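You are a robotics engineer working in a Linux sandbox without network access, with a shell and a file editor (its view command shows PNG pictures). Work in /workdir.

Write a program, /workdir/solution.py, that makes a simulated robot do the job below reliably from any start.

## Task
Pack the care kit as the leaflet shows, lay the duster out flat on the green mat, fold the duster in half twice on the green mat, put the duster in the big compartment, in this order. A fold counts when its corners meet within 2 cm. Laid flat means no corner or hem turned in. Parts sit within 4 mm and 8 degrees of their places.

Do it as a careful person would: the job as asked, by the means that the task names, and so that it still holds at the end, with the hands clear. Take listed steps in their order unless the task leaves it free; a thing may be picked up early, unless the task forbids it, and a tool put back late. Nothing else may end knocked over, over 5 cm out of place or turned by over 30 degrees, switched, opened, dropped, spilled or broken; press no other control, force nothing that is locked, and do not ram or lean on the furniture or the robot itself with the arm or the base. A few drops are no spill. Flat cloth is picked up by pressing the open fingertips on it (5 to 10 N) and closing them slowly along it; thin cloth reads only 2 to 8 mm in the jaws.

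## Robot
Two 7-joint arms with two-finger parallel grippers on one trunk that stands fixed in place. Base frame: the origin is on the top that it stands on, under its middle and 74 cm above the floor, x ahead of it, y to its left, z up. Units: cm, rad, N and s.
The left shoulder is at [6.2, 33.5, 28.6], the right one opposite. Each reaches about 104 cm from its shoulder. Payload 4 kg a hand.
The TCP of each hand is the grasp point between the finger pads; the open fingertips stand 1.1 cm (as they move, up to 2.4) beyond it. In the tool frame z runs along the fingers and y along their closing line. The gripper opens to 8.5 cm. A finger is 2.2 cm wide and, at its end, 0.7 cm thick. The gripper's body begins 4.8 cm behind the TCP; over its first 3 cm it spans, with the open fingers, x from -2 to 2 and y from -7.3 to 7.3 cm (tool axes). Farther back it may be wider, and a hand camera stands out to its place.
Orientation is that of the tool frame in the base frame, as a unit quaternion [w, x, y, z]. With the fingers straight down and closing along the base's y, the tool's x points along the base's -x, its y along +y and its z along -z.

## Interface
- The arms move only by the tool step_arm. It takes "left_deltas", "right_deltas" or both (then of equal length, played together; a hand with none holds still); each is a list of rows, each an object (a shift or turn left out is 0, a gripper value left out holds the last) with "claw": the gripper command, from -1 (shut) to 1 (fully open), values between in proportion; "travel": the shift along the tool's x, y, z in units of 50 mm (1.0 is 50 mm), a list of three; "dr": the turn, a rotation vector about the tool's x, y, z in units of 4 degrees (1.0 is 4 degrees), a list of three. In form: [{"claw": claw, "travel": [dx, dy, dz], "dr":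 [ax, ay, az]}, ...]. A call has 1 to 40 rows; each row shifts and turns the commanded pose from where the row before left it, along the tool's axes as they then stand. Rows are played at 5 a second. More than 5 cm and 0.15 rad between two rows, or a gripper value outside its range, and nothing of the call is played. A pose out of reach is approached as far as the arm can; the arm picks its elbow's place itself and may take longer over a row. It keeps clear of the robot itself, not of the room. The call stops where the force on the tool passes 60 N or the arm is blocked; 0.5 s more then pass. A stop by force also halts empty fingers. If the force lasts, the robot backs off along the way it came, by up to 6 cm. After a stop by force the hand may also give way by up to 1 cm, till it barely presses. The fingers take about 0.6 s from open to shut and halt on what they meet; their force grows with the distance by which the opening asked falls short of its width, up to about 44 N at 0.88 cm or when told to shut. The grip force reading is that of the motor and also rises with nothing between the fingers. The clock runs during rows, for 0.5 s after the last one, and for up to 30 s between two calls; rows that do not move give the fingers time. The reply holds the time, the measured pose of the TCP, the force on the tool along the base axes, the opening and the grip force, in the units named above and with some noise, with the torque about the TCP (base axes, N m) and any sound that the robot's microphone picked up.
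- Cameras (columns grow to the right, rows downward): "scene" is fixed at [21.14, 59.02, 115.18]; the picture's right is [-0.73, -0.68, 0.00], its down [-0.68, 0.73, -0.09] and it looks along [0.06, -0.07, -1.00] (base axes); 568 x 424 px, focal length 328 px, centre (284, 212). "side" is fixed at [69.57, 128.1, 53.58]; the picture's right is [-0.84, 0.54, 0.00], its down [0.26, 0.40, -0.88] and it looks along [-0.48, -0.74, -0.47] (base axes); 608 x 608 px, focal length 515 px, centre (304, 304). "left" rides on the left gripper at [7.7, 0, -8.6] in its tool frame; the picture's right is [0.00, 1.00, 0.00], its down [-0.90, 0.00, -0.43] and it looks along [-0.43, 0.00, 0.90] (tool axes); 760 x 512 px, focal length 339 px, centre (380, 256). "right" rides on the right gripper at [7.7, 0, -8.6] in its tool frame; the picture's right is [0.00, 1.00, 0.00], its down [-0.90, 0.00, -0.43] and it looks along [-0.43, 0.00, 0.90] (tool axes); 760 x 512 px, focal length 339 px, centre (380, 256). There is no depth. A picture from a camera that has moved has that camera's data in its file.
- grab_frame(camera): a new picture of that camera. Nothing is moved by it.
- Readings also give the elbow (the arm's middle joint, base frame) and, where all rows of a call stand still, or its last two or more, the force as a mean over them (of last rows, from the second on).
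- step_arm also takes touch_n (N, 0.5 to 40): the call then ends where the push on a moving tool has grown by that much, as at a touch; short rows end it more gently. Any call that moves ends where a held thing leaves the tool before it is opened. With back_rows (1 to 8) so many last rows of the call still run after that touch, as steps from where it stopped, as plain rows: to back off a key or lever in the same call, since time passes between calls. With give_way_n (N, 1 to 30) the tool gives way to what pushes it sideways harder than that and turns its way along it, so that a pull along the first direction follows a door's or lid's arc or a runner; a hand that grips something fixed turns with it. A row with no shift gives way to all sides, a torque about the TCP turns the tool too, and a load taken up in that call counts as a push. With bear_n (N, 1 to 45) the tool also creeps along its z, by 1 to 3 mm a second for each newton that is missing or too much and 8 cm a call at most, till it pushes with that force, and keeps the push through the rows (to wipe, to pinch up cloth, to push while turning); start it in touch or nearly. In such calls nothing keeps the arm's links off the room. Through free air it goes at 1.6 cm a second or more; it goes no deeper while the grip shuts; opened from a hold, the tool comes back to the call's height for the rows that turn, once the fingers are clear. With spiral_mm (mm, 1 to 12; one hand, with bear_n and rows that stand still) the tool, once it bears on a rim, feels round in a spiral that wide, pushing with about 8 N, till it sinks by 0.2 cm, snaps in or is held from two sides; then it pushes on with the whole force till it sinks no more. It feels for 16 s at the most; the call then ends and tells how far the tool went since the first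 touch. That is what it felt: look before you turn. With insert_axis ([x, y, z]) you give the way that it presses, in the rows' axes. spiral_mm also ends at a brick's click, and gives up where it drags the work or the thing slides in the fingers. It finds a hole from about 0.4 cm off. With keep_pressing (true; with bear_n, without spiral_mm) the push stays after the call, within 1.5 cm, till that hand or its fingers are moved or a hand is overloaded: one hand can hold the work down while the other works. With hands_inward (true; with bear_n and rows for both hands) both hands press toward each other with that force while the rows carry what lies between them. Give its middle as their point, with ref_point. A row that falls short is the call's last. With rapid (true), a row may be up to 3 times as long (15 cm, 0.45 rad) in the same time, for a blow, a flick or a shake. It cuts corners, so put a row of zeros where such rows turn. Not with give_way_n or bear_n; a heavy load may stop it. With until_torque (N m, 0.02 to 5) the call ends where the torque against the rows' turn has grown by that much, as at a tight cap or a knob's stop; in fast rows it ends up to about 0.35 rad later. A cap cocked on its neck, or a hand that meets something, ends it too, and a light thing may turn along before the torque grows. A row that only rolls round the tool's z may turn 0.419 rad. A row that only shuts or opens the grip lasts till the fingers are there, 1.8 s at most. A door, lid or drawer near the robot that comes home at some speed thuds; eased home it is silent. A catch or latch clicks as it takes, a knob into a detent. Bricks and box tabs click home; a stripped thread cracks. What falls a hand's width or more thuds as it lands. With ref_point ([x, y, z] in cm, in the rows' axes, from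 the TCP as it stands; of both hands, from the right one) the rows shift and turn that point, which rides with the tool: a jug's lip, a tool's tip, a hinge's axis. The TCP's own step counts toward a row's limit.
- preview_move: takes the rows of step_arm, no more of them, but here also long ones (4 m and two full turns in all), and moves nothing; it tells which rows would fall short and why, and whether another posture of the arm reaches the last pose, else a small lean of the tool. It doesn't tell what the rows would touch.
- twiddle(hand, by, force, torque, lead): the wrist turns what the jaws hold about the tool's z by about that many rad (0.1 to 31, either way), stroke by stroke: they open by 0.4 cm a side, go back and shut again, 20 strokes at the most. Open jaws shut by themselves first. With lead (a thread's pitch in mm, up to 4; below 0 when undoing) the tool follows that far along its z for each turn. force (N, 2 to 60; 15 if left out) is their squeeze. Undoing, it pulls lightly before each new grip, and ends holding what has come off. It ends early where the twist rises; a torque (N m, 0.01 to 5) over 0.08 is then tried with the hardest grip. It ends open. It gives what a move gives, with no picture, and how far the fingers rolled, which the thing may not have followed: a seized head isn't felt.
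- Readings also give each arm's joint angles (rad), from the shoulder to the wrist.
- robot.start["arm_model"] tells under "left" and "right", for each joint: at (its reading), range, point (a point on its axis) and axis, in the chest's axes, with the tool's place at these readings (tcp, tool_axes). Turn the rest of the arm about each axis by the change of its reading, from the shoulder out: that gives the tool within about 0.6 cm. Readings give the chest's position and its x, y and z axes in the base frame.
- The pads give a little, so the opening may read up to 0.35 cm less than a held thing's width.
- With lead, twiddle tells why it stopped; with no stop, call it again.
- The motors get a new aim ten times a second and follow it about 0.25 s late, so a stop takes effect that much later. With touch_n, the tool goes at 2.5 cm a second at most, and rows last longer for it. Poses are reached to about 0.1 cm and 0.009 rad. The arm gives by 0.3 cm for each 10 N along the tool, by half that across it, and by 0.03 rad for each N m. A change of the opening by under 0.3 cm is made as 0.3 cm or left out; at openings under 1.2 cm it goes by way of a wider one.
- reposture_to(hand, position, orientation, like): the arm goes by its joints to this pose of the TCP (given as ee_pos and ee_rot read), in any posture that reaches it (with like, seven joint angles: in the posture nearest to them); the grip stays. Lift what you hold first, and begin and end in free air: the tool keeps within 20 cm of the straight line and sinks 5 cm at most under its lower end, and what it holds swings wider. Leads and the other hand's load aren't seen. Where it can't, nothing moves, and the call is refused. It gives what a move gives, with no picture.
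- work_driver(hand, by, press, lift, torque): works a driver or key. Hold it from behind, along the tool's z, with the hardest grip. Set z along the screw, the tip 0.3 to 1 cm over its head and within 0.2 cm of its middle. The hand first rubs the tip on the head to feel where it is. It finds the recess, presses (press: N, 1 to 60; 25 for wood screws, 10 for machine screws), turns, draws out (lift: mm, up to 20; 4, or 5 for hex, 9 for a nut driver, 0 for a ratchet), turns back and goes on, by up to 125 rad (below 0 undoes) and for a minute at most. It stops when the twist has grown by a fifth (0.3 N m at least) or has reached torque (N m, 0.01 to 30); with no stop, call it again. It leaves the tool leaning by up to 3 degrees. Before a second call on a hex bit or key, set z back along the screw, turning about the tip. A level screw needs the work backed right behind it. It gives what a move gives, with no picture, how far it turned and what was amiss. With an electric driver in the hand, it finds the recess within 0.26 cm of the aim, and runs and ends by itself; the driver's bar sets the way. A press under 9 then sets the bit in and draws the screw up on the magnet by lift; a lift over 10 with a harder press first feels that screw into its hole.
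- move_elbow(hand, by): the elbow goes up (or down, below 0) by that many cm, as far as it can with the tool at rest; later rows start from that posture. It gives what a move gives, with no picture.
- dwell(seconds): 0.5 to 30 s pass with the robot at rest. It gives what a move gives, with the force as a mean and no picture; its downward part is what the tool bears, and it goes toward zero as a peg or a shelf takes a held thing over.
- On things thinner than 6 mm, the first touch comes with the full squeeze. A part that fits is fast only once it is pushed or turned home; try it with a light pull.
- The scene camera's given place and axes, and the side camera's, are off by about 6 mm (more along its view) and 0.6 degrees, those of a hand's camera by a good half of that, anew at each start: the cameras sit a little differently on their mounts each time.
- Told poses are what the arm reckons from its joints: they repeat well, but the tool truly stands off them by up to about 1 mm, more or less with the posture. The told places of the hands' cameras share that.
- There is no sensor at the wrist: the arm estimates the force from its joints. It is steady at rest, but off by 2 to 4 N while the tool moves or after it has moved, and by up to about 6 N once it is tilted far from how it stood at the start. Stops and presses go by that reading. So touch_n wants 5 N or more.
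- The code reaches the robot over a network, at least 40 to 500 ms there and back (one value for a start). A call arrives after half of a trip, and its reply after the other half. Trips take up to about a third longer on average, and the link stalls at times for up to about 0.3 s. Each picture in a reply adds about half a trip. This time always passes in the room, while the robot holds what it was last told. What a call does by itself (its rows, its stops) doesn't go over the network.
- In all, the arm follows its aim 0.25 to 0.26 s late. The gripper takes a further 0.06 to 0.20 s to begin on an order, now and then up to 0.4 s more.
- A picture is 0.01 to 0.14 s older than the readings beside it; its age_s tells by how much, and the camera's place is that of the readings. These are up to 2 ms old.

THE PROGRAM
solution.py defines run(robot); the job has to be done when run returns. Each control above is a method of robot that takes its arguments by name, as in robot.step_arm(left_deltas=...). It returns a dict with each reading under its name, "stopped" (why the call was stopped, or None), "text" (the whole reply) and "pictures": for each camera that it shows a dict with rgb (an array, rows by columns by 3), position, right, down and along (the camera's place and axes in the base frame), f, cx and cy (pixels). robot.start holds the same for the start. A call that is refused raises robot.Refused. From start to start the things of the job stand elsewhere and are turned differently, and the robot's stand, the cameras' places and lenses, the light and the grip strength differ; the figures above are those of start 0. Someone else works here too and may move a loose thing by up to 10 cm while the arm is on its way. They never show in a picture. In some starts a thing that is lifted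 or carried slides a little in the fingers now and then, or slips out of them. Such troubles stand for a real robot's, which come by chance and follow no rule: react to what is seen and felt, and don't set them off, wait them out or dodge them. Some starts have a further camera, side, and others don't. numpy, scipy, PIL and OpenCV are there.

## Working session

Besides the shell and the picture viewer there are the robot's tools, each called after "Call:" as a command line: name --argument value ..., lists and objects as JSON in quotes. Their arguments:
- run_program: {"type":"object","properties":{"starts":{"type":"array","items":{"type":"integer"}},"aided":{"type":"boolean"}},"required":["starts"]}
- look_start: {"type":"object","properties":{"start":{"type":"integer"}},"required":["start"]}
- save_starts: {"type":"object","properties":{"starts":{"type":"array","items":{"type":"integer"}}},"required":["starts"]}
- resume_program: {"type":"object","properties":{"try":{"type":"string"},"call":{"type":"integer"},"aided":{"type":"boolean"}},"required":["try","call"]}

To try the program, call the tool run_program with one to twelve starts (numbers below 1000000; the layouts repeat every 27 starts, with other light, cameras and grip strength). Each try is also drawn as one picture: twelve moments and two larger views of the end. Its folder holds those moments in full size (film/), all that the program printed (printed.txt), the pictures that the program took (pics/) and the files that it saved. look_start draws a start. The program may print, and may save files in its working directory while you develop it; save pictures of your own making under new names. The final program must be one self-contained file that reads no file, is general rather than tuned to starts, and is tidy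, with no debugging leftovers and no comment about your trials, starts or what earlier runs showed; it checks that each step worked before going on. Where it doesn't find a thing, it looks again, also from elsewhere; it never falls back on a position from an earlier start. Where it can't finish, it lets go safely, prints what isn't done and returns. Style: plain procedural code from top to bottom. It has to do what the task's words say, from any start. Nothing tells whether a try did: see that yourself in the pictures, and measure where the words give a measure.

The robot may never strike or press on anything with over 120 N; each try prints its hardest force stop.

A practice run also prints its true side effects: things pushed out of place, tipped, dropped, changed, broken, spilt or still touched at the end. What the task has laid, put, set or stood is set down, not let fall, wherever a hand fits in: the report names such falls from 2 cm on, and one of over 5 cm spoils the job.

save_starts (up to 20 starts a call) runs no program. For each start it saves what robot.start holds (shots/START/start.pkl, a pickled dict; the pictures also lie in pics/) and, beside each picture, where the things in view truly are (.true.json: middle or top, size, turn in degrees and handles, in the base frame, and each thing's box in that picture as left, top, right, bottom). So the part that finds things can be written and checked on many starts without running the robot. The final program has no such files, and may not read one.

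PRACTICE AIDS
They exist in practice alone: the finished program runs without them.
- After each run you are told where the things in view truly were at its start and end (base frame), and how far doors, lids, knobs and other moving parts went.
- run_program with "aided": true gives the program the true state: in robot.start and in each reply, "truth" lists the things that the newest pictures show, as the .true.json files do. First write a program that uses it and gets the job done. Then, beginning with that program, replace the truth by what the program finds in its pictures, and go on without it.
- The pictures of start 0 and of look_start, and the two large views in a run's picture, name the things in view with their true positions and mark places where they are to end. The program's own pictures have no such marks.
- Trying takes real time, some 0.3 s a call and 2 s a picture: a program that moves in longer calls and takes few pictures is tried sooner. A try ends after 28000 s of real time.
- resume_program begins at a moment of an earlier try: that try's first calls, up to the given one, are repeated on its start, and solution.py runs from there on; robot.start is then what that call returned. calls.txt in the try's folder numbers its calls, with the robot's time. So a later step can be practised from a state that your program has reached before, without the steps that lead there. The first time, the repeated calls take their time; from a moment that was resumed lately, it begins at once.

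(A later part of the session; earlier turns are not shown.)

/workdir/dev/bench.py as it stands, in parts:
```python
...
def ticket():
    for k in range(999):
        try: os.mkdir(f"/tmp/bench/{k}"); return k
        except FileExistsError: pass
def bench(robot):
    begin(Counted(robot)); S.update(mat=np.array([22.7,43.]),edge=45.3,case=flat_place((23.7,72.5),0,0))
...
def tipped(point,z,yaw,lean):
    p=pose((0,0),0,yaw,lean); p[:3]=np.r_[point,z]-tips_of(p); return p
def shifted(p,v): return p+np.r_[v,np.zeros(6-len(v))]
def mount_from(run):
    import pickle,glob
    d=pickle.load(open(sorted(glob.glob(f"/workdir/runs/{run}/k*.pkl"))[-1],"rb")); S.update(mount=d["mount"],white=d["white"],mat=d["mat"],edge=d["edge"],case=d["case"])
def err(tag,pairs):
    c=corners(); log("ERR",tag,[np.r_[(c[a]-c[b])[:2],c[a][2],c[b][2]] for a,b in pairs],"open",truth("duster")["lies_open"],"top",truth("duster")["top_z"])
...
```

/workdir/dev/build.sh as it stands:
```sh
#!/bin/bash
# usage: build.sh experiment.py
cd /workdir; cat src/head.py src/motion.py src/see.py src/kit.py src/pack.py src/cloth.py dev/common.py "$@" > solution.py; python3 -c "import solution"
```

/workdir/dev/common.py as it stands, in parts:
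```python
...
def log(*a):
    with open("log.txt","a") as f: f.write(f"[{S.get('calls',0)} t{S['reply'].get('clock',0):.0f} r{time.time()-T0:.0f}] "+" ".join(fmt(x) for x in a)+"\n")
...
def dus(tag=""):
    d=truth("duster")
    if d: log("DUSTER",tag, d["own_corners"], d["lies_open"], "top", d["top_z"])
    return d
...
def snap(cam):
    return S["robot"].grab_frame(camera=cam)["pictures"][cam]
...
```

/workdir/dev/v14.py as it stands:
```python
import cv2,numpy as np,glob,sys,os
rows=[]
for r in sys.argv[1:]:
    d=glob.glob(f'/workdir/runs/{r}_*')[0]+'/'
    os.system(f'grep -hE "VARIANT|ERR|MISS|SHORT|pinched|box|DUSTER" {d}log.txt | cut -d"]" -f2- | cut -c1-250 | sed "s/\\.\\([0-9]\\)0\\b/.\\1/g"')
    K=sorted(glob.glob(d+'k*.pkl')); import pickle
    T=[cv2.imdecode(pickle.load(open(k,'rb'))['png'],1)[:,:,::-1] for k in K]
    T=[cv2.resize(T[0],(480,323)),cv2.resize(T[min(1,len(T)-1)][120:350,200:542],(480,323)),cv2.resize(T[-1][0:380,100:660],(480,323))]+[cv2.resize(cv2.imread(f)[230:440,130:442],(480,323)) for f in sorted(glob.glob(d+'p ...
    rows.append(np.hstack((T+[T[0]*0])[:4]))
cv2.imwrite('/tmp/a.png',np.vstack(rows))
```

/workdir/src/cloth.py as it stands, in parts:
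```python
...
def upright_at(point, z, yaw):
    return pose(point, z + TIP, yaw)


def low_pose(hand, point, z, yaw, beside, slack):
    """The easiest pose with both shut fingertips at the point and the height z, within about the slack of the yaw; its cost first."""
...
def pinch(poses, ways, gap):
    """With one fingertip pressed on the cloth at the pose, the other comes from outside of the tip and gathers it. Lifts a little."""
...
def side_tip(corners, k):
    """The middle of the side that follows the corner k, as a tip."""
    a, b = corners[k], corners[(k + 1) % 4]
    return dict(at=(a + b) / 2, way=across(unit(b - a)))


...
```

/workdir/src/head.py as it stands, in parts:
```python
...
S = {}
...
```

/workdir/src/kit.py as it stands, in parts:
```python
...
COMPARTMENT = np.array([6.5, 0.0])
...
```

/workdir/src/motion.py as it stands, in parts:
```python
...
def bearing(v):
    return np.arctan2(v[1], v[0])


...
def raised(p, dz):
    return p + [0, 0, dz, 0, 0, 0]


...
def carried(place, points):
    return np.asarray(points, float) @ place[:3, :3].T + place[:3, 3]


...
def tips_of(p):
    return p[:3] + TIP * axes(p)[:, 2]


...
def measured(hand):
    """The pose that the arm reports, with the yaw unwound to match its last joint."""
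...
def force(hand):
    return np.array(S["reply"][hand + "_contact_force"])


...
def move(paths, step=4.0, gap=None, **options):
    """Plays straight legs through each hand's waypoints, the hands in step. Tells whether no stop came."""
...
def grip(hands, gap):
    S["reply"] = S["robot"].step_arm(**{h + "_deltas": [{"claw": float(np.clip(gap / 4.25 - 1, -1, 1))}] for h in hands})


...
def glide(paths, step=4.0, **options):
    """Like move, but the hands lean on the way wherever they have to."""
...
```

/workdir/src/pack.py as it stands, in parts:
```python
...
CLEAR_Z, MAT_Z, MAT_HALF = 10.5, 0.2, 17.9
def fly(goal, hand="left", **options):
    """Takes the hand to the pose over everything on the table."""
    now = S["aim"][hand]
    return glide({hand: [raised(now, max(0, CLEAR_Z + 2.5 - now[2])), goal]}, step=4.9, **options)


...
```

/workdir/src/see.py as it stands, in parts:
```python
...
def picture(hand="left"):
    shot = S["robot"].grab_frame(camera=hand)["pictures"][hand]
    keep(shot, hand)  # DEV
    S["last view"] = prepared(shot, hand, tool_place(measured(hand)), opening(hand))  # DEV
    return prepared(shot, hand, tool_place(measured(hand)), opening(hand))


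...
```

View /workdir/start0/pics/000_scene.png

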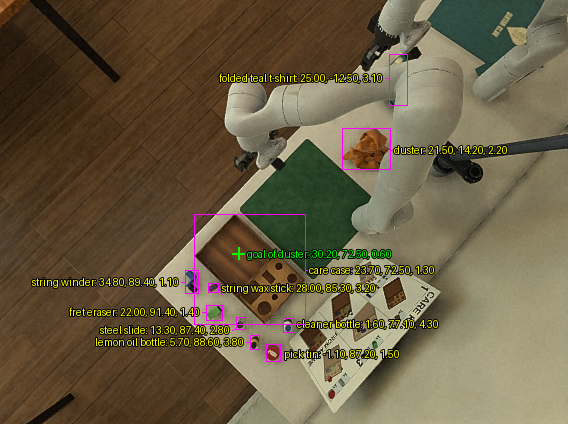

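```bash
cd /workdir; ls runs | tail -12; cat runs/023_*/log.txt | grep -v "move {" | cut -c1-260; tail -45 runs/023_*/calls.txt | cut -c1-120
```

```text
016_start20
016_start21
016_start23
016_start24
017_start23
018_start23
019_start23
020_start23
021_start23
022_start23
023_start23
024_start23
[0 t233 r146] VARIANT {depth: 3.20, lean: 0.70, off: 0, gap: 2.20, z: 1.90, z2: 1.45}
[0 t233 r146] DUSTER start [[24.50 56.50 0.30] [25.10 54.70 1.60] [24.20 26.70 0.80] [24.30 26.90 0.30]] 0.51 top 1.60
[0 t233 r146] plan [31.27 52.78 2.55 -3.15 -0.00 0.00] [31.09 27.95 3.70 -3.15 0.01 0.70]
[2 t239 r153] set {left: [1.40 0.10 1.30]}
[3 t241 r164] pinched {left: [0.67 6.00 0.27]}
[5 t249 r196] ERR held [[-0.10 -0.20 0.80 0.30] [1.20 2.40 4.20 0.30] [1.40 4.70 3.20 0.30]] open 0.25 top 4.80
[7 t250 r202] ERR open [[-0.10 -0.20 0.80 0.30] [1.40 -1.00 0.70 0.30] [0.80 -0.30 3.20 0.30]] open 0.25 top 3.70
[9 t253 r208] ERR swept [[-0.10 -0.20 0.50 0.30] [1.30 -1.00 0.30 0.30] [0.80 -0.70 2.50 0.30]] open 0.26 top 2.50
[13 t264 r227] ERR FOLD2 [[-0.10 -0.20 0.50 0.30] [1.30 -1.00 0.30 0.30] [0.70 -0.90 2.50 0.30]] open 0.26 top 2.50
[18 t278 r241] elbow left [[-0.30 0.32 -1.21 1.54 0.28 1.50 -0.90] 273.20 [0.59 0.13 0.00 1.57 -0.01 1.46 -0.59]] [0.56 0.13 -0.03 1.57 0.00 1.46 -0.58] [-0.31 -0.58 0.03] 
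[19 t278 r243] box [[24.21 25.57] [38.93 25.72] [38.34 39.98] [23.20 40.22]]
[21 t283 r249] set {left: [2.10 0.50 -0.40]}
[22 t285 r262] pinched {left: [0.64 6.60 0.17]}
[24 t289 r277] ERR hang [[-0.70 -0.40 4.30 3.60] [0.20 -0.50 4.40 3.60] [-1.00 -2.70 7.50 3.60]] open 0.09 top 19.40
[26 t295 r303] ERR laid [[-0.60 -2.10 0.80 0.70] [0.60 -2.10 0.90 0.70] [-2.00 -1.20 3.40 0.70]] open 0.21 top 4.40
[29 t300 r316] ERR PUT [[-0.60 -2.10 0.80 0.70] [0.60 -2.10 0.90 0.70] [-2.10 -1.30 3.30 0.70]] open 0.23 top 4.30
[29 t300 r316] DUSTER  [[22.40 67.40 3.30] [25.10 66.60 0.90] [23.90 66.60 0.80] [24.50 68.70 0.70]] 0.23 top 4.30
83 202.1 s step_arm
84 205.2 s step_arm
85 206.9 s step_arm
86 210.8 s step_arm
87 212.9 s step_arm
88 214.6 s step_arm
89 218.3 s step_arm
90 219.6 s step_arm
91 221.1 s step_arm
92 222.8 s step_arm
93 226.7 s step_arm
94 229.0 s step_arm
95 229.2 s grab_frame
96 232.9 s step_arm
97 233.1 s grab_frame
98 236.9 s step_arm
99 238.6 s step_arm
100 241.3 s step_arm
101 243.4 s step_arm
102 248.8 s step_arm
103 249.0 s grab_frame
104 250.2 s step_arm
105 251.9 s step_arm
106 253.2 s step_arm
107 256.8 s step_arm
108 256.9 s grab_frame
109 262.5 s step_arm
110 263.9 s step_arm
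111 265.7 s step_arm
112 268.6 s step_arm
113 268.8 s grab_frame
114 273.2 s step_arm
115 277.8 s reposture_to
116 278.1 s grab_frame
117 281.0 s step_arm
118 282.6 s step_arm
119 285.3 s step_arm
120 286.6 s step_arm
121 288.9 s step_arm
122 289.1 s grab_frame
123 295.1 s step_arm
124 296.4 s step_arm
125 297.4 s step_arm
126 299.9 s step_arm
127 300.1 s grab_frame
```

```bash
cd /workdir; cat > dev/e15.py <<'EOF'
VARS=[dict(d=3.8,h=6.5,off=0),dict(d=3.8,h=9.5,off=0),dict(d=5.2,h=6.5,off=0),dict(d=3.8,h=6.5,off=-2.5)]
def run(robot):
    bench(robot); mount_from("016_start23"); v=VARS[ticket()%len(VARS)]; log("VARIANT",v); dus("start")
    C=np.array([[24.21,25.57],[38.93,25.72],[38.34,39.98],[23.20,40.22]]); pairs=[(i,3) for i in (2,1,0)]
    tip=side_tip(C,2); d=v["d"]; off=np.array([v["off"],0.])
    p=low_pose("left",tip["at"]+off+d*tip["way"],MAT_Z+0.2,bearing(-tip["way"])-1.5*np.pi,S["aim"]["right"],0)[1]
    if not pinch({"left":p},{"left":tip["way"]},d+1.8): log("MISS"); return
    mid=carried(S["case"],np.r_[COMPARTMENT,0])[:2]+off; t=tips_of(p)[:2]; h=v["h"]
    glide({"left":[upright_at(t+(0,5),h*0.6,p[3]),upright_at((mid[0],mid[1]-16),h,-np.pi),upright_at(mid-(0,6),h,-np.pi)]},step=2); err("over wall",pairs); snap("side"); picture()
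    glide({"left":[upright_at(mid+(0,0),4.5,-np.pi),upright_at(mid+(0,8.5-d),2.3,-np.pi)]},step=1.5); err("laid",pairs); picture()
    grip(["left"],3); glide({"left":[raised(S["aim"]["left"],18)]},gap=8.5); err("PUT",pairs); dus(); picture()
EOF
dev/build.sh dev/bench.py dev/e15.py; rm -rf /tmp/bench/*; ls /tmp/bench
```

```text
(no output)
```

Call:
resume_program --try "023_start23" --call 116 --aided true

```text
start 23: the program ran to its end; ended at 298 s after 12 calls; force stops 0; side effects: none; picture: runs/025_start23/film.png
truly, at the start (base frame, cm): string wax stick middle [39.8, 98.6, 3.2], turned 98.0 degrees; cleaner bottle middle [14.5, 95.4, 4.3], turned 76.0 degrees; lemon oil bottle middle [31.7, 91.1, 3.8], turned -17.0 degrees; pick tin middle [22.6, 88.6, 1.5], turned 170.0 degrees; steel slide middle [15.1, 87.6, 2.8], turned -128.0 degrees; fret eraser middle [24.1, 95.7, 1.4], turned 34.0 degrees; string winder middle [38.9, 88.5, 1.1], turned 96.0 degrees; duster middle [28.7, 13.3, 1.9], its own corners [[19.5, 10.7, 0.6], [23.3, 15.4, 0.1], [27.4, 22.2, 0.1], [29.9, 2.2, 0.1]], 21% lying open; green mat top [22.7, 43.0, 0.2], turned 90.0 degrees; big compartment top [30.2, 72.5, 0.6], turned 90.0 degrees; leaflet middle [-9.0, 75.3, 13.3], turned 97.0 degrees; care case middle [23.7, 72.5, 1.3], turned 90.0 degrees; folded teal t-shirt middle [25.0, -12.5, 3.1], turned 91.0 degrees; folded teal t-shirt middle [24.7, -12.9, 1.0], turned 89.0 degrees
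truly, at the end (base frame, cm): string wax stick middle [39.8, 98.6, 3.2], turned 98.0 degrees; cleaner bottle middle [14.5, 95.4, 4.3], turned 76.0 degrees; lemon oil bottle middle [31.7, 91.1, 3.8], turned -17.0 degrees; pick tin middle [22.6, 88.6, 1.5], turned 170.0 degrees; steel slide middle [15.1, 87.6, 2.8], turned -128.0 degrees; fret eraser middle [24.1, 95.7, 1.4], turned 34.0 degrees; string winder middle [38.9, 88.5, 1.1], turned 96.0 degrees; duster middle [30.3, 72.3, 1.1], its own corners [[23.7, 67.4, 2.8], [24.2, 65.3, 0.9], [23.2, 65.6, 0.9], [23.1, 65.4, 0.7]], 26% lying open; green mat top [22.7, 43.0, 0.2], turned 90.0 degrees; big compartment top [30.2, 72.5, 0.6], turned 90.0 degrees; folded teal t-shirt middle [25.0, -12.5, 3.1], turned 91.0 degrees; folded teal t-shirt middle [24.7, -12.9, 1.0], turned 89.0 degrees; care case middle [23.7, 72.5, 1.3], turned 90.0 degrees; leaflet middle [-9.0, 75.3, 13.3], turned 97.0 degrees
```

Call:
resume_program --try "023_start23" --call 116 --aided true

```text
start 23: the program ran to its end; ended at 298 s after 12 calls; force stops 0; side effects: none; picture: runs/026_start23/film.png
truly, at the start (base frame, cm): string wax stick middle [39.8, 98.6, 3.2], turned 98.0 degrees; cleaner bottle middle [14.5, 95.4, 4.3], turned 76.0 degrees; lemon oil bottle middle [31.7, 91.1, 3.8], turned -17.0 degrees; pick tin middle [22.6, 88.6, 1.5], turned 170.0 degrees; steel slide middle [15.1, 87.6, 2.8], turned -128.0 degrees; fret eraser middle [24.1, 95.7, 1.4], turned 34.0 degrees; string winder middle [38.9, 88.5, 1.1], turned 96.0 degrees; duster middle [28.7, 13.3, 1.9], its own corners [[19.5, 10.7, 0.6], [23.3, 15.4, 0.1], [27.4, 22.2, 0.1], [29.9, 2.2, 0.1]], 21% lying open; green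 mat top [22.7, 43.0, 0.2], turned 90.0 degrees; big compartment top [30.2, 72.5, 0.6], turned 90.0 degrees; leaflet middle [-9.0, 75.3, 13.3], turned 97.0 degrees; care case middle [23.7, 72.5, 1.3], turned 90.0 degrees; folded teal t-shirt middle [25.0, -12.5, 3.1], turned 91.0 degrees; folded teal t-shirt middle [24.7, -12.9, 1.0], turned 89.0 degrees
truly, at the end (base frame, cm): string wax stick middle [39.8, 98.6, 3.2], turned 98.0 degrees; cleaner bottle middle [14.5, 95.4, 4.3], turned 76.0 degrees; lemon oil bottle middle [31.7, 91.1, 3.8], turned -17.0 degrees; pick tin middle [22.6, 88.6, 1.5], turned 170.0 degrees; steel slide middle [15.1, 87.6, 2.8], turned -128.0 degrees; fret eraser middle [24.1, 95.7, 1.4], turned 34.0 degrees; string winder middle [38.9, 88.5, 1.1], turned 96.0 degrees; duster middle [30.8, 71.3, 1.0], its own corners [[24.1, 65.8, 2.9], [24.9, 63.6, 0.9], [24.6, 63.9, 0.8], [24.8, 63.4, 0.7]], 26% lying open; green mat top [22.7, 43.0, 0.2], turned 90.0 degrees; big compartment top [30.2, 72.5, 0.6], turned 90.0 degrees; folded teal t-shirt middle [25.0, -12.5, 3.1], turned 91.0 degrees; folded teal t-shirt middle [24.7, -12.9, 1.0], turned 89.0 degrees; care case middle [23.7, 72.5, 1.3], turned 90.0 degrees; leaflet middle [-9.0, 75.3, 13.3], turned 97.0 degrees
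```

Call:
resume_program --try "023_start23" --call 116 --aided true

```text
start 23: the program ran to its end; ended at 299 s after 12 calls; force stops 0; side effects: none; picture: runs/027_start23/film.png
truly, at the start (base frame, cm): string wax stick middle [39.8, 98.6, 3.2], turned 98.0 degrees; cleaner bottle middle [14.5, 95.4, 4.3], turned 76.0 degrees; lemon oil bottle middle [31.7, 91.1, 3.8], turned -17.0 degrees; pick tin middle [22.6, 88.6, 1.5], turned 170.0 degrees; steel slide middle [15.1, 87.6, 2.8], turned -128.0 degrees; fret eraser middle [24.1, 95.7, 1.4], turned 34.0 degrees; string winder middle [38.9, 88.5, 1.1], turned 96.0 degrees; duster middle [28.7, 13.3, 1.9], its own corners [[19.5, 10.7, 0.6], [23.3, 15.4, 0.1], [27.4, 22.2, 0.1], [29.9, 2.2, 0.1]], 21% lying open; green mat top [22.7, 43.0, 0.2], turned 90.0 degrees; big compartment top [30.2, 72.5, 0.6], turned 90.0 degrees; leaflet middle [-9.0, 75.3, 13.3], turned 97.0 degrees; care case middle [23.7, 72.5, 1.3], turned 90.0 degrees; folded teal t-shirt middle [25.0, -12.5, 3.1], turned 91.0 degrees; folded teal t-shirt middle [24.7, -12.9, 1.0], turned 89.0 degrees
truly, at the end (base frame, cm): string wax stick middle [39.8, 98.6, 3.2], turned 98.0 degrees; cleaner bottle middle [14.5, 95.4, 4.3], turned 76.0 degrees; lemon oil bottle middle [31.7, 91.1, 3.8], turned -17.0 degrees; pick tin middle [22.6, 88.6, 1.5], turned 170.0 degrees; steel slide middle [15.1, 87.6, 2.8], turned -128.0 degrees; fret eraser middle [24.1, 95.7, 1.4], turned 34.0 degrees; string winder middle [38.9, 88.5, 1.1], turned 96.0 degrees; duster middle [30.8, 70.9, 1.3], its own corners [[25.1, 65.6, 2.9], [26.2, 63.6, 2.2], [25.2, 63.3, 2.5], [25.1, 63.1, 2.5]], 25% lying open; green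 mat top [22.7, 43.0, 0.2], turned 90.0 degrees; big compartment top [30.2, 72.5, 0.6], turned 90.0 degrees; folded teal t-shirt middle [25.0, -12.5, 3.1], turned 91.0 degrees; folded teal t-shirt middle [24.7, -12.9, 1.0], turned 89.0 degrees; care case middle [23.7, 72.5, 1.3], turned 90.0 degrees; leaflet middle [-9.0, 75.3, 13.3], turned 97.0 degrees
```

```bash
cd /workdir; python3 dev/v14.py 025 026 027
```

```text
 VARIANT {d: 3.8, h: 6.5, off: 0}
 DUSTER start [[25.0 26.1 2.5] [25.6 26.0 0.3] [24.2 26.8 0.5] [24.3 27.0 0.3]] 0.26 top 2.5
 pinched {left: [0.32 7.1 0.16]}
 ERR over wall [[0.0 0.1 0.5 0.3] [0.6 -0.2 0.5 0.3] [0.5 1.1 2.0 0.3]] open 0.2 top 8.6
 ERR laid [[0.1 0.3 0.9 0.7] [1.1 -0.1 0.9 0.7] [0.6 2.0 2.8 0.7]] open 0.23 top 4.4
 ERR PUT [[0.1 0.2 0.9 0.7] [1.1 -0.1 0.9 0.7] [0.6 2.0 2.8 0.7]] open 0.26 top 3.1
 DUSTER  [[23.7 67.4 2.8] [24.2 65.3 0.9] [23.2 65.6 0.9] [23.1 65.4 0.7]] 0.26 top 3.1
 VARIANT {d: 3.8, h: 9.5, off: 0}
 DUSTER start [[25.0 26.1 2.5] [25.6 26.0 0.3] [24.2 26.8 0.5] [24.3 27.0 0.3]] 0.26 top 2.5
 pinched {left: [0.67 6.6 0.27]}
 ERR over wall [[-0.1 0.0 0.4 0.3] [0.4 -0.5 0.3 0.3] [-0.4 0.5 2.2 0.3]] open 0.17 top 11.2
 ERR laid [[-0.2 0.4 0.8 0.7] [0.1 0.1 0.9 0.7] [-0.7 2.3 2.9 0.7]] open 0.24 top 4.2
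 ERR PUT [[-0.2 0.5 0.8 0.7] [0.1 0.2 0.9 0.7] [-0.7 2.4 2.9 0.7]] open 0.26 top 2.9
 DUSTER  [[24.1 65.8 2.9] [24.9 63.6 0.9] [24.6 63.9 0.8] [24.8 63.4 0.7]] 0.26 top 2.9
 VARIANT {d: 5.2, h: 6.5, off: 0}
 DUSTER start [[25.0 26.1 2.5] [25.6 26.0 0.3] [24.2 26.8 0.5] [24.3 27.0 0.3]] 0.26 top 2.5
 pinched {left: [1.09 8.6 0.15]}
 ERR over wall [[0.0 0.0 0.5 0.3] [0.6 0.5 0.6 0.3] [-0.3 2.3 2.0 0.3]] open 0.21 top 8.8
 ERR laid [[0.1 0.2 2.5 2.6] [1.1 0.5 2.2 2.6] [-0.1 2.7 2.9 2.6]] open 0.23 top 4.7
 ERR PUT [[0.1 0.2 2.5 2.5] [1.1 0.5 2.2 2.5] [0.0 2.5 2.9 2.5]] open 0.25 top 3.9
 DUSTER  [[25.1 65.6 2.9] [26.2 63.6 2.2] [25.2 63.3 2.5] [25.1 63.1 2.5]] 0.25 top 3.9
```

View /tmp/a.png

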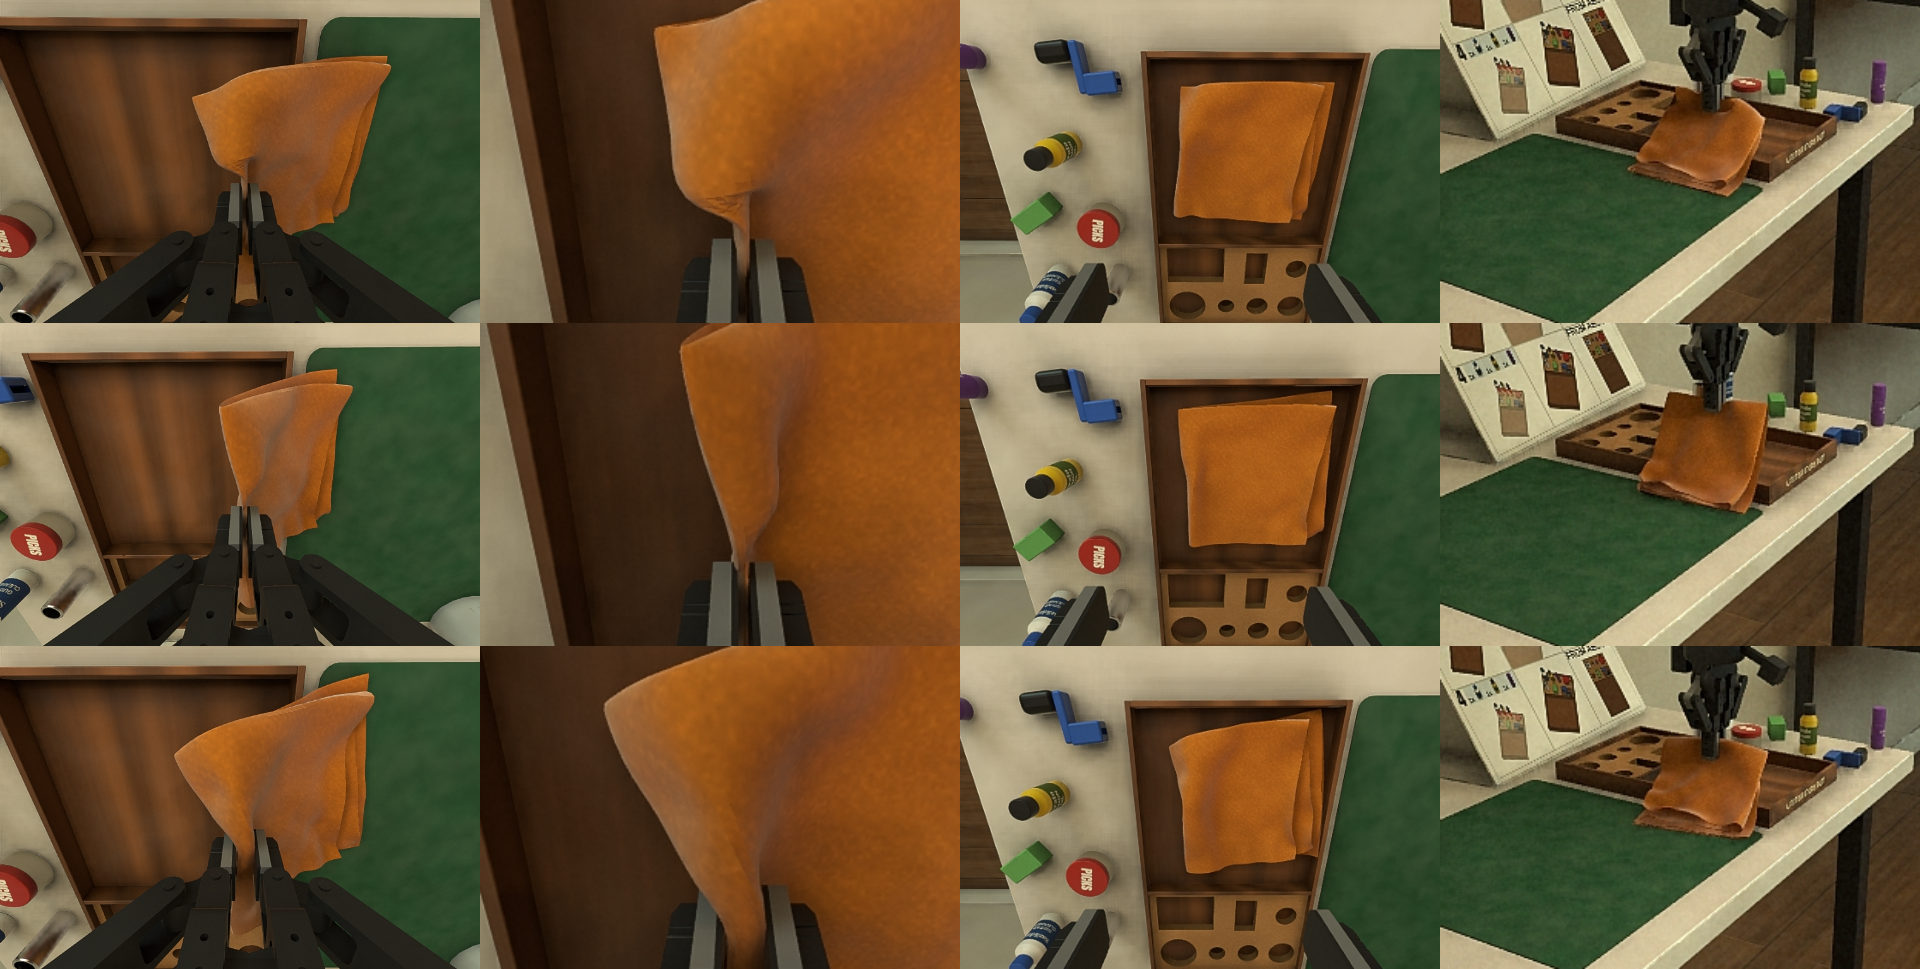

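```bash
cd /workdir; cat > dev/e15.py <<'EOF'
VARS=[dict(d=3.8,h=7,back=2.5,press=5,end=0),dict(d=2.6,h=7,back=0,press=5,end=0),dict(d=3.4,h=7,back=0,press=0,end=0.8)]
def run(robot):
    bench(robot); mount_from("016_start23"); v=VARS[ticket()%len(VARS)]; log("VARIANT",v); dus("start")
    C=np.array([[24.21,25.57],[38.93,25.72],[38.34,39.98],[23.20,40.22]]); pairs=[(i,3) for i in (2,1,0)]
    tip=side_tip(C,2); d=v["d"]
    p=low_pose("left",tip["at"]+d*tip["way"],MAT_Z+0.2,bearing(-tip["way"])-1.5*np.pi,S["aim"]["right"],0)[1]
    if v["end"]:
        p=tipped(tip["at"]+(d-0.5)*tip["way"],MAT_Z,p[3],0.5*tip["way"])
    if not pinch({"left":p},{"left":tip["way"]},d+1.8): log("MISS"); return
    mid=carried(S["case"],np.r_[COMPARTMENT,0])[:2]; t=tips_of(p)[:2]; h=v["h"]
    glide({"left":[upright_at(t+(0,5),h*0.6,p[3]),upright_at((mid[0],mid[1]-16),h,-np.pi),upright_at(mid-(0,6),h,-np.pi)]},step=2); err("over wall",pairs); snap("side"); picture()
    glide({"left":[upright_at(mid+(0,2),4.5,-np.pi),upright_at(mid+(0,6),2.3,-np.pi)]},step=1.5); err("laid",pairs)
    if v["back"]:
        q=upright_at(mid+(0,6),1.0,-np.pi); move({"left":[q]},step=0.5); log("force",force("left"))
        move({"left":[q,q]+[shifted(q,(0,-v["back"]/2*s)) for s in np.linspace(0,1,6)]},gap=np.r_[0,0,np.linspace(0,v["back"]+0.6,6)],bear_n=v["press"]); err("unpinched",pairs); log("force",force("left"),measured("left"))
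    else: grip(["left"],3)
    glide({"left":[raised(S["aim"]["left"],18)]}); grip(["left"],8.5); err("PUT",pairs); dus(); picture()
    if not v["back"]:
        q=upright_at(mid+(-3,0),0.9,-np.pi/2); fly(raised(q,4),gap=0); move({"left":[raised(q,1),q]},step=1); log("force",force("left")); err("pressed",pairs)
        move({"left":[q,q,shifted(q,(0,-2))]},step=0.4,bear_n=4); log("force",force("left"),measured("left")); err("dragged",pairs)
        glide({"left":[raised(S["aim"]["left"],18)]}); grip(["left"],8.5); err("SMOOTHED",pairs); dus(); picture()
EOF
dev/build.sh dev/bench.py dev/e15.py; rm -rf /tmp/bench/*; ls /tmp/bench
```

```text
(no output)
```

Call:
resume_program --try "023_start23" --call 116 --aided true

```text
start 23: the program ran to its end; ended at 302 s after 13 calls; force stops 0; side effects: none; picture: runs/028_start23/film.png
truly, at the start (base frame, cm): string wax stick middle [39.8, 98.6, 3.2], turned 98.0 degrees; cleaner bottle middle [14.5, 95.4, 4.3], turned 76.0 degrees; lemon oil bottle middle [31.7, 91.1, 3.8], turned -17.0 degrees; pick tin middle [22.6, 88.6, 1.5], turned 170.0 degrees; steel slide middle [15.1, 87.6, 2.8], turned -128.0 degrees; fret eraser middle [24.1, 95.7, 1.4], turned 34.0 degrees; string winder middle [38.9, 88.5, 1.1], turned 96.0 degrees; duster middle [28.7, 13.3, 1.9], its own corners [[19.5, 10.7, 0.6], [23.3, 15.4, 0.1], [27.4, 22.2, 0.1], [29.9, 2.2, 0.1]], 21% lying open; green mat top [22.7, 43.0, 0.2], turned 90.0 degrees; big compartment top [30.2, 72.5, 0.6], turned 90.0 degrees; leaflet middle [-9.0, 75.3, 13.3], turned 97.0 degrees; care case middle [23.7, 72.5, 1.3], turned 90.0 degrees; folded teal t-shirt middle [25.0, -12.5, 3.1], turned 91.0 degrees; folded teal t-shirt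 middle [24.7, -12.9, 1.0], turned 89.0 degrees
truly, at the end (base frame, cm): string wax stick middle [39.8, 98.6, 3.2], turned 98.0 degrees; cleaner bottle middle [14.5, 95.4, 4.3], turned 76.0 degrees; lemon oil bottle middle [31.7, 91.1, 3.8], turned -17.0 degrees; pick tin middle [22.6, 88.6, 1.5], turned 170.0 degrees; steel slide middle [15.1, 87.6, 2.8], turned -128.0 degrees; fret eraser middle [24.1, 95.7, 1.4], turned 34.0 degrees; string winder middle [38.9, 88.5, 1.1], turned 96.0 degrees; duster middle [30.9, 72.6, 1.1], its own corners [[24.5, 66.3, 2.8], [25.4, 64.7, 0.8], [24.9, 65.2, 0.8], [25.2, 64.8, 0.7]], 26% lying open; green mat top [22.7, 43.0, 0.2], turned 90.0 degrees; big compartment top [30.2, 72.5, 0.6], turned 90.0 degrees; folded teal t-shirt middle [25.0, -12.5, 3.1], turned 91.0 degrees; folded teal t-shirt middle [24.7, -12.9, 1.0], turned 89.0 degrees; care case middle [23.7, 72.5, 1.3], turned 90.0 degrees; leaflet middle [-9.0, 75.3, 13.3], turned 97.0 degrees
```

Call:
resume_program --try "023_start23" --call 116 --aided true

```text
start 23: the program ran to its end; ended at 311 s after 18 calls; force stops 0; side effects: none; picture: runs/029_start23/film.png
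truly, at the start (base frame, cm): string wax stick middle [39.8, 98.6, 3.2], turned 98.0 degrees; cleaner bottle middle [14.5, 95.4, 4.3], turned 76.0 degrees; lemon oil bottle middle [31.7, 91.1, 3.8], turned -17.0 degrees; pick tin middle [22.6, 88.6, 1.5], turned 170.0 degrees; steel slide middle [15.1, 87.6, 2.8], turned -128.0 degrees; fret eraser middle [24.1, 95.7, 1.4], turned 34.0 degrees; string winder middle [38.9, 88.5, 1.1], turned 96.0 degrees; duster middle [28.7, 13.3, 1.9], its own corners [[19.5, 10.7, 0.6], [23.3, 15.4, 0.1], [27.4, 22.2, 0.1], [29.9, 2.2, 0.1]], 21% lying open; green mat top [22.7, 43.0, 0.2], turned 90.0 degrees; big compartment top [30.2, 72.5, 0.6], turned 90.0 degrees; leaflet middle [-9.0, 75.3, 13.3], turned 97.0 degrees; care case middle [23.7, 72.5, 1.3], turned 90.0 degrees; folded teal t-shirt middle [25.0, -12.5, 3.1], turned 91.0 degrees; folded teal t-shirt middle [24.7, -12.9, 1.0], turned 89.0 degrees
truly, at the end (base frame, cm): string wax stick middle [39.8, 98.6, 3.2], turned 98.0 degrees; cleaner bottle middle [14.5, 95.4, 4.3], turned 76.0 degrees; lemon oil bottle middle [31.7, 91.1, 3.8], turned -17.0 degrees; pick tin middle [22.6, 88.6, 1.5], turned 170.0 degrees; steel slide middle [15.1, 87.6, 2.8], turned -128.0 degrees; fret eraser middle [24.1, 95.7, 1.4], turned 34.0 degrees; string winder middle [38.9, 88.5, 1.1], turned 96.0 degrees; duster middle [30.9, 72.2, 1.0], its own corners [[24.5, 65.9, 2.6], [25.3, 64.5, 0.9], [24.7, 64.9, 0.9], [24.7, 64.7, 0.7]], 25% lying open; green mat top [22.7, 43.0, 0.2], turned 90.0 degrees; big compartment top [30.2, 72.5, 0.6], turned 90.0 degrees; folded teal t-shirt middle [25.0, -12.5, 3.1], turned 91.0 degrees; care case middle [23.7, 72.5, 1.3], turned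 90.0 degrees; folded teal t-shirt middle [24.7, -12.9, 1.0], turned 89.0 degrees; leaflet middle [-9.0, 75.3, 13.3], turned 97.0 degrees
```

Call:
resume_program --try "023_start23" --call 116 --aided true

```text
start 23: the program ran to its end; ended at 312 s after 18 calls; force stops 0; side effects: none; picture: runs/030_start23/film.png
truly, at the start (base frame, cm): string wax stick middle [39.8, 98.6, 3.2], turned 98.0 degrees; cleaner bottle middle [14.5, 95.4, 4.3], turned 76.0 degrees; lemon oil bottle middle [31.7, 91.1, 3.8], turned -17.0 degrees; pick tin middle [22.6, 88.6, 1.5], turned 170.0 degrees; steel slide middle [15.1, 87.6, 2.8], turned -128.0 degrees; fret eraser middle [24.1, 95.7, 1.4], turned 34.0 degrees; string winder middle [38.9, 88.5, 1.1], turned 96.0 degrees; duster middle [28.7, 13.3, 1.9], its own corners [[19.5, 10.7, 0.6], [23.3, 15.4, 0.1], [27.4, 22.2, 0.1], [29.9, 2.2, 0.1]], 21% lying open; green mat top [22.7, 43.0, 0.2], turned 90.0 degrees; big compartment top [30.2, 72.5, 0.6], turned 90.0 degrees; leaflet middle [-9.0, 75.3, 13.3], turned 97.0 degrees; care case middle [23.7, 72.5, 1.3], turned 90.0 degrees; folded teal t-shirt middle [25.0, -12.5, 3.1], turned 91.0 degrees; folded teal t-shirt middle [24.7, -12.9, 1.0], turned 89.0 degrees
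truly, at the end (base frame, cm): string wax stick middle [39.8, 98.6, 3.2], turned 98.0 degrees; cleaner bottle middle [14.5, 95.4, 4.3], turned 76.0 degrees; lemon oil bottle middle [31.7, 91.1, 3.8], turned -17.0 degrees; pick tin middle [22.6, 88.6, 1.5], turned 170.0 degrees; steel slide middle [15.1, 87.6, 2.8], turned -128.0 degrees; fret eraser middle [24.1, 95.7, 1.4], turned 34.0 degrees; string winder middle [38.9, 88.5, 1.1], turned 96.0 degrees; duster middle [30.2, 71.5, 1.1], its own corners [[23.5, 65.2, 3.1], [24.0, 64.6, 0.7], [23.3, 65.4, 1.1], [23.4, 65.5, 0.7]], 27% lying open; green mat top [22.7, 43.0, 0.2], turned 90.0 degrees; big compartment top [30.2, 72.5, 0.6], turned 90.0 degrees; folded teal t-shirt middle [25.0, -12.5, 3.1], turned 91.0 degrees; care case middle [23.7, 72.5, 1.3], turned 90.0 degrees; folded teal t-shirt middle [24.7, -12.9, 1.0], turned 89.0 degrees; leaflet middle [-9.0, 75.3, 13.3], turned 97.0 degrees
```

```bash
cd /workdir; python3 dev/v14.py 028 029 030; grep -h force runs/02[89]*/log.txt runs/030*/log.txt
```

```text
 VARIANT {d: 3.8, h: 7, back: 2.5, press: 5, end: 0}
 DUSTER start [[25.0 26.1 2.5] [25.6 26.0 0.3] [24.2 26.8 0.5] [24.3 27.0 0.3]] 0.26 top 2.5
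 pinched {left: [0.83 5.8 0.23]}
 ERR over wall [[-0.1 -0.1 0.5 0.3] [0.4 -0.9 0.3 0.3] [-0.6 0.7 2.1 0.3]] open 0.21 top 8.9
 ERR laid [[-0.2 0.3 0.8 0.7] [0.2 -0.1 0.8 0.7] [-0.8 2.1 3.0 0.7]] open 0.24 top 3.9
 ERR unpinched [[-0.2 0.4 0.8 0.7] [0.3 -0.1 0.8 0.7] [-0.6 1.5 2.8 0.7]] open 0.24 top 3.1
 ERR PUT [[-0.3 0.4 0.8 0.7] [0.2 -0.1 0.8 0.7] [-0.7 1.5 2.8 0.7]] open 0.26 top 2.8
 DUSTER  [[24.5 66.3 2.8] [25.4 64.7 0.8] [24.9 65.2 0.8] [25.2 64.8 0.7]] 0.26 top 2.8
 VARIANT {d: 2.6, h: 7, back: 0, press: 5, end: 0}
 DUSTER start [[25.0 26.1 2.5] [25.6 26.0 0.3] [24.2 26.8 0.5] [24.3 27.0 0.3]] 0.26 top 2.5
 pinched {left: [0.4 5.4 0.11]}
 ERR over wall [[-0.1 -0.2 0.5 0.3] [0.8 -0.7 0.4 0.3] [-0.2 0.9 2.1 0.3]] open 0.21 top 8.4
 ERR laid [[0.0 0.2 0.9 0.7] [0.7 0.0 0.9 0.7] [-0.3 2.2 3.0 0.7]] open 0.24 top 3.9
 ERR PUT [[0.0 0.1 0.9 0.7] [0.7 -0.1 0.9 0.7] [-0.3 2.1 3.0 0.7]] open 0.26 top 3.0
 DUSTER  [[24.4 66.9 3.0] [25.4 64.7 0.9] [24.7 64.9 0.9] [24.7 64.8 0.7]] 0.26 top 3.0
 ERR pressed [[0.0 0.1 0.9 0.7] [0.7 -0.1 0.9 0.7] [-0.2 2.2 3.1 0.7]] open 0.26 top 3.1
 ERR dragged [[0.0 0.2 0.9 0.7] [0.6 -0.1 0.9 0.7] [-0.1 1.1 2.6 0.7]] open 0.25 top 3.0
 ERR SMOOTHED [[0.0 0.2 0.9 0.7] [0.6 -0.2 0.9 0.7] [-0.2 1.2 2.6 0.7]] open 0.25 top 2.8
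 DUSTER  [[24.5 65.9 2.6] [25.3 64.5 0.9] [24.7 64.9 0.9] [24.7 64.7 0.7]] 0.25 top 2.8
 VARIANT {d: 3.4, h: 7, back: 0, press: 0, end: 0.8}
 DUSTER start [[25.0 26.1 2.5] [25.6 26.0 0.3] [24.2 26.8 0.5] [24.3 27.0 0.3]] 0.26 top 2.5
 pinched {left: [1.04 5.8 0.61]}
 ERR over wall [[-0.1 -0.2 0.5 0.3] [0.8 -0.8 0.3 0.3] [0.1 0.5 2.1 0.3]] open 0.23 top 8.2
 ERR laid [[-0.1 0.0 0.9 0.7] [0.5 -0.6 0.8 0.7] [0.0 1.5 2.9 0.7]] open 0.25 top 3.5
 ERR PUT [[-0.1 0.0 0.9 0.7] [0.5 -0.6 0.8 0.7] [0.0 1.4 2.9 0.7]] open 0.27 top 2.9
 DUSTER  [[23.4 66.9 2.9] [23.9 64.9 0.8] [23.3 65.5 0.9] [23.4 65.5 0.7]] 0.27 top 2.9
 ERR pressed [[-0.1 0.0 0.9 0.7] [0.5 -0.6 0.8 0.7] [0.1 1.4 3.0 0.7]] open 0.27 top 3.0
 ERR dragged [[-0.1 -0.1 1.1 0.7] [0.6 -0.9 0.7 0.7] [0.2 -0.2 3.1 0.7]] open 0.26 top 3.1
 ERR SMOOTHED [[-0.1 -0.1 1.1 0.7] [0.6 -0.9 0.7 0.7] [0.1 -0.3 3.1 0.7]] open 0.27 top 3.1
 DUSTER  [[23.5 65.2 3.1] [24.0 64.6 0.7] [23.3 65.4 1.1] [23.4 65.5 0.7]] 0.27 top 3.1
[9 t296 r60] force [0.10 -2.50 14.30]
[10 t298 r70] force [0.50 0.80 3.50] [30.00 76.98 3.22 -3.13 -0.00 -0.00]
[14 t306 r83] force [2.50 -1.10 6.30]
[15 t308 r98] force [0.20 2.70 3.60] [27.19 70.33 3.37 -1.57 0.00 0.01]
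[14 t306 r82] force [1.60 0.00 4.20]
[15 t308 r93] force [0.70 4.00 2.90] [27.19 70.33 3.33 -1.57 0.00 0.00]
```

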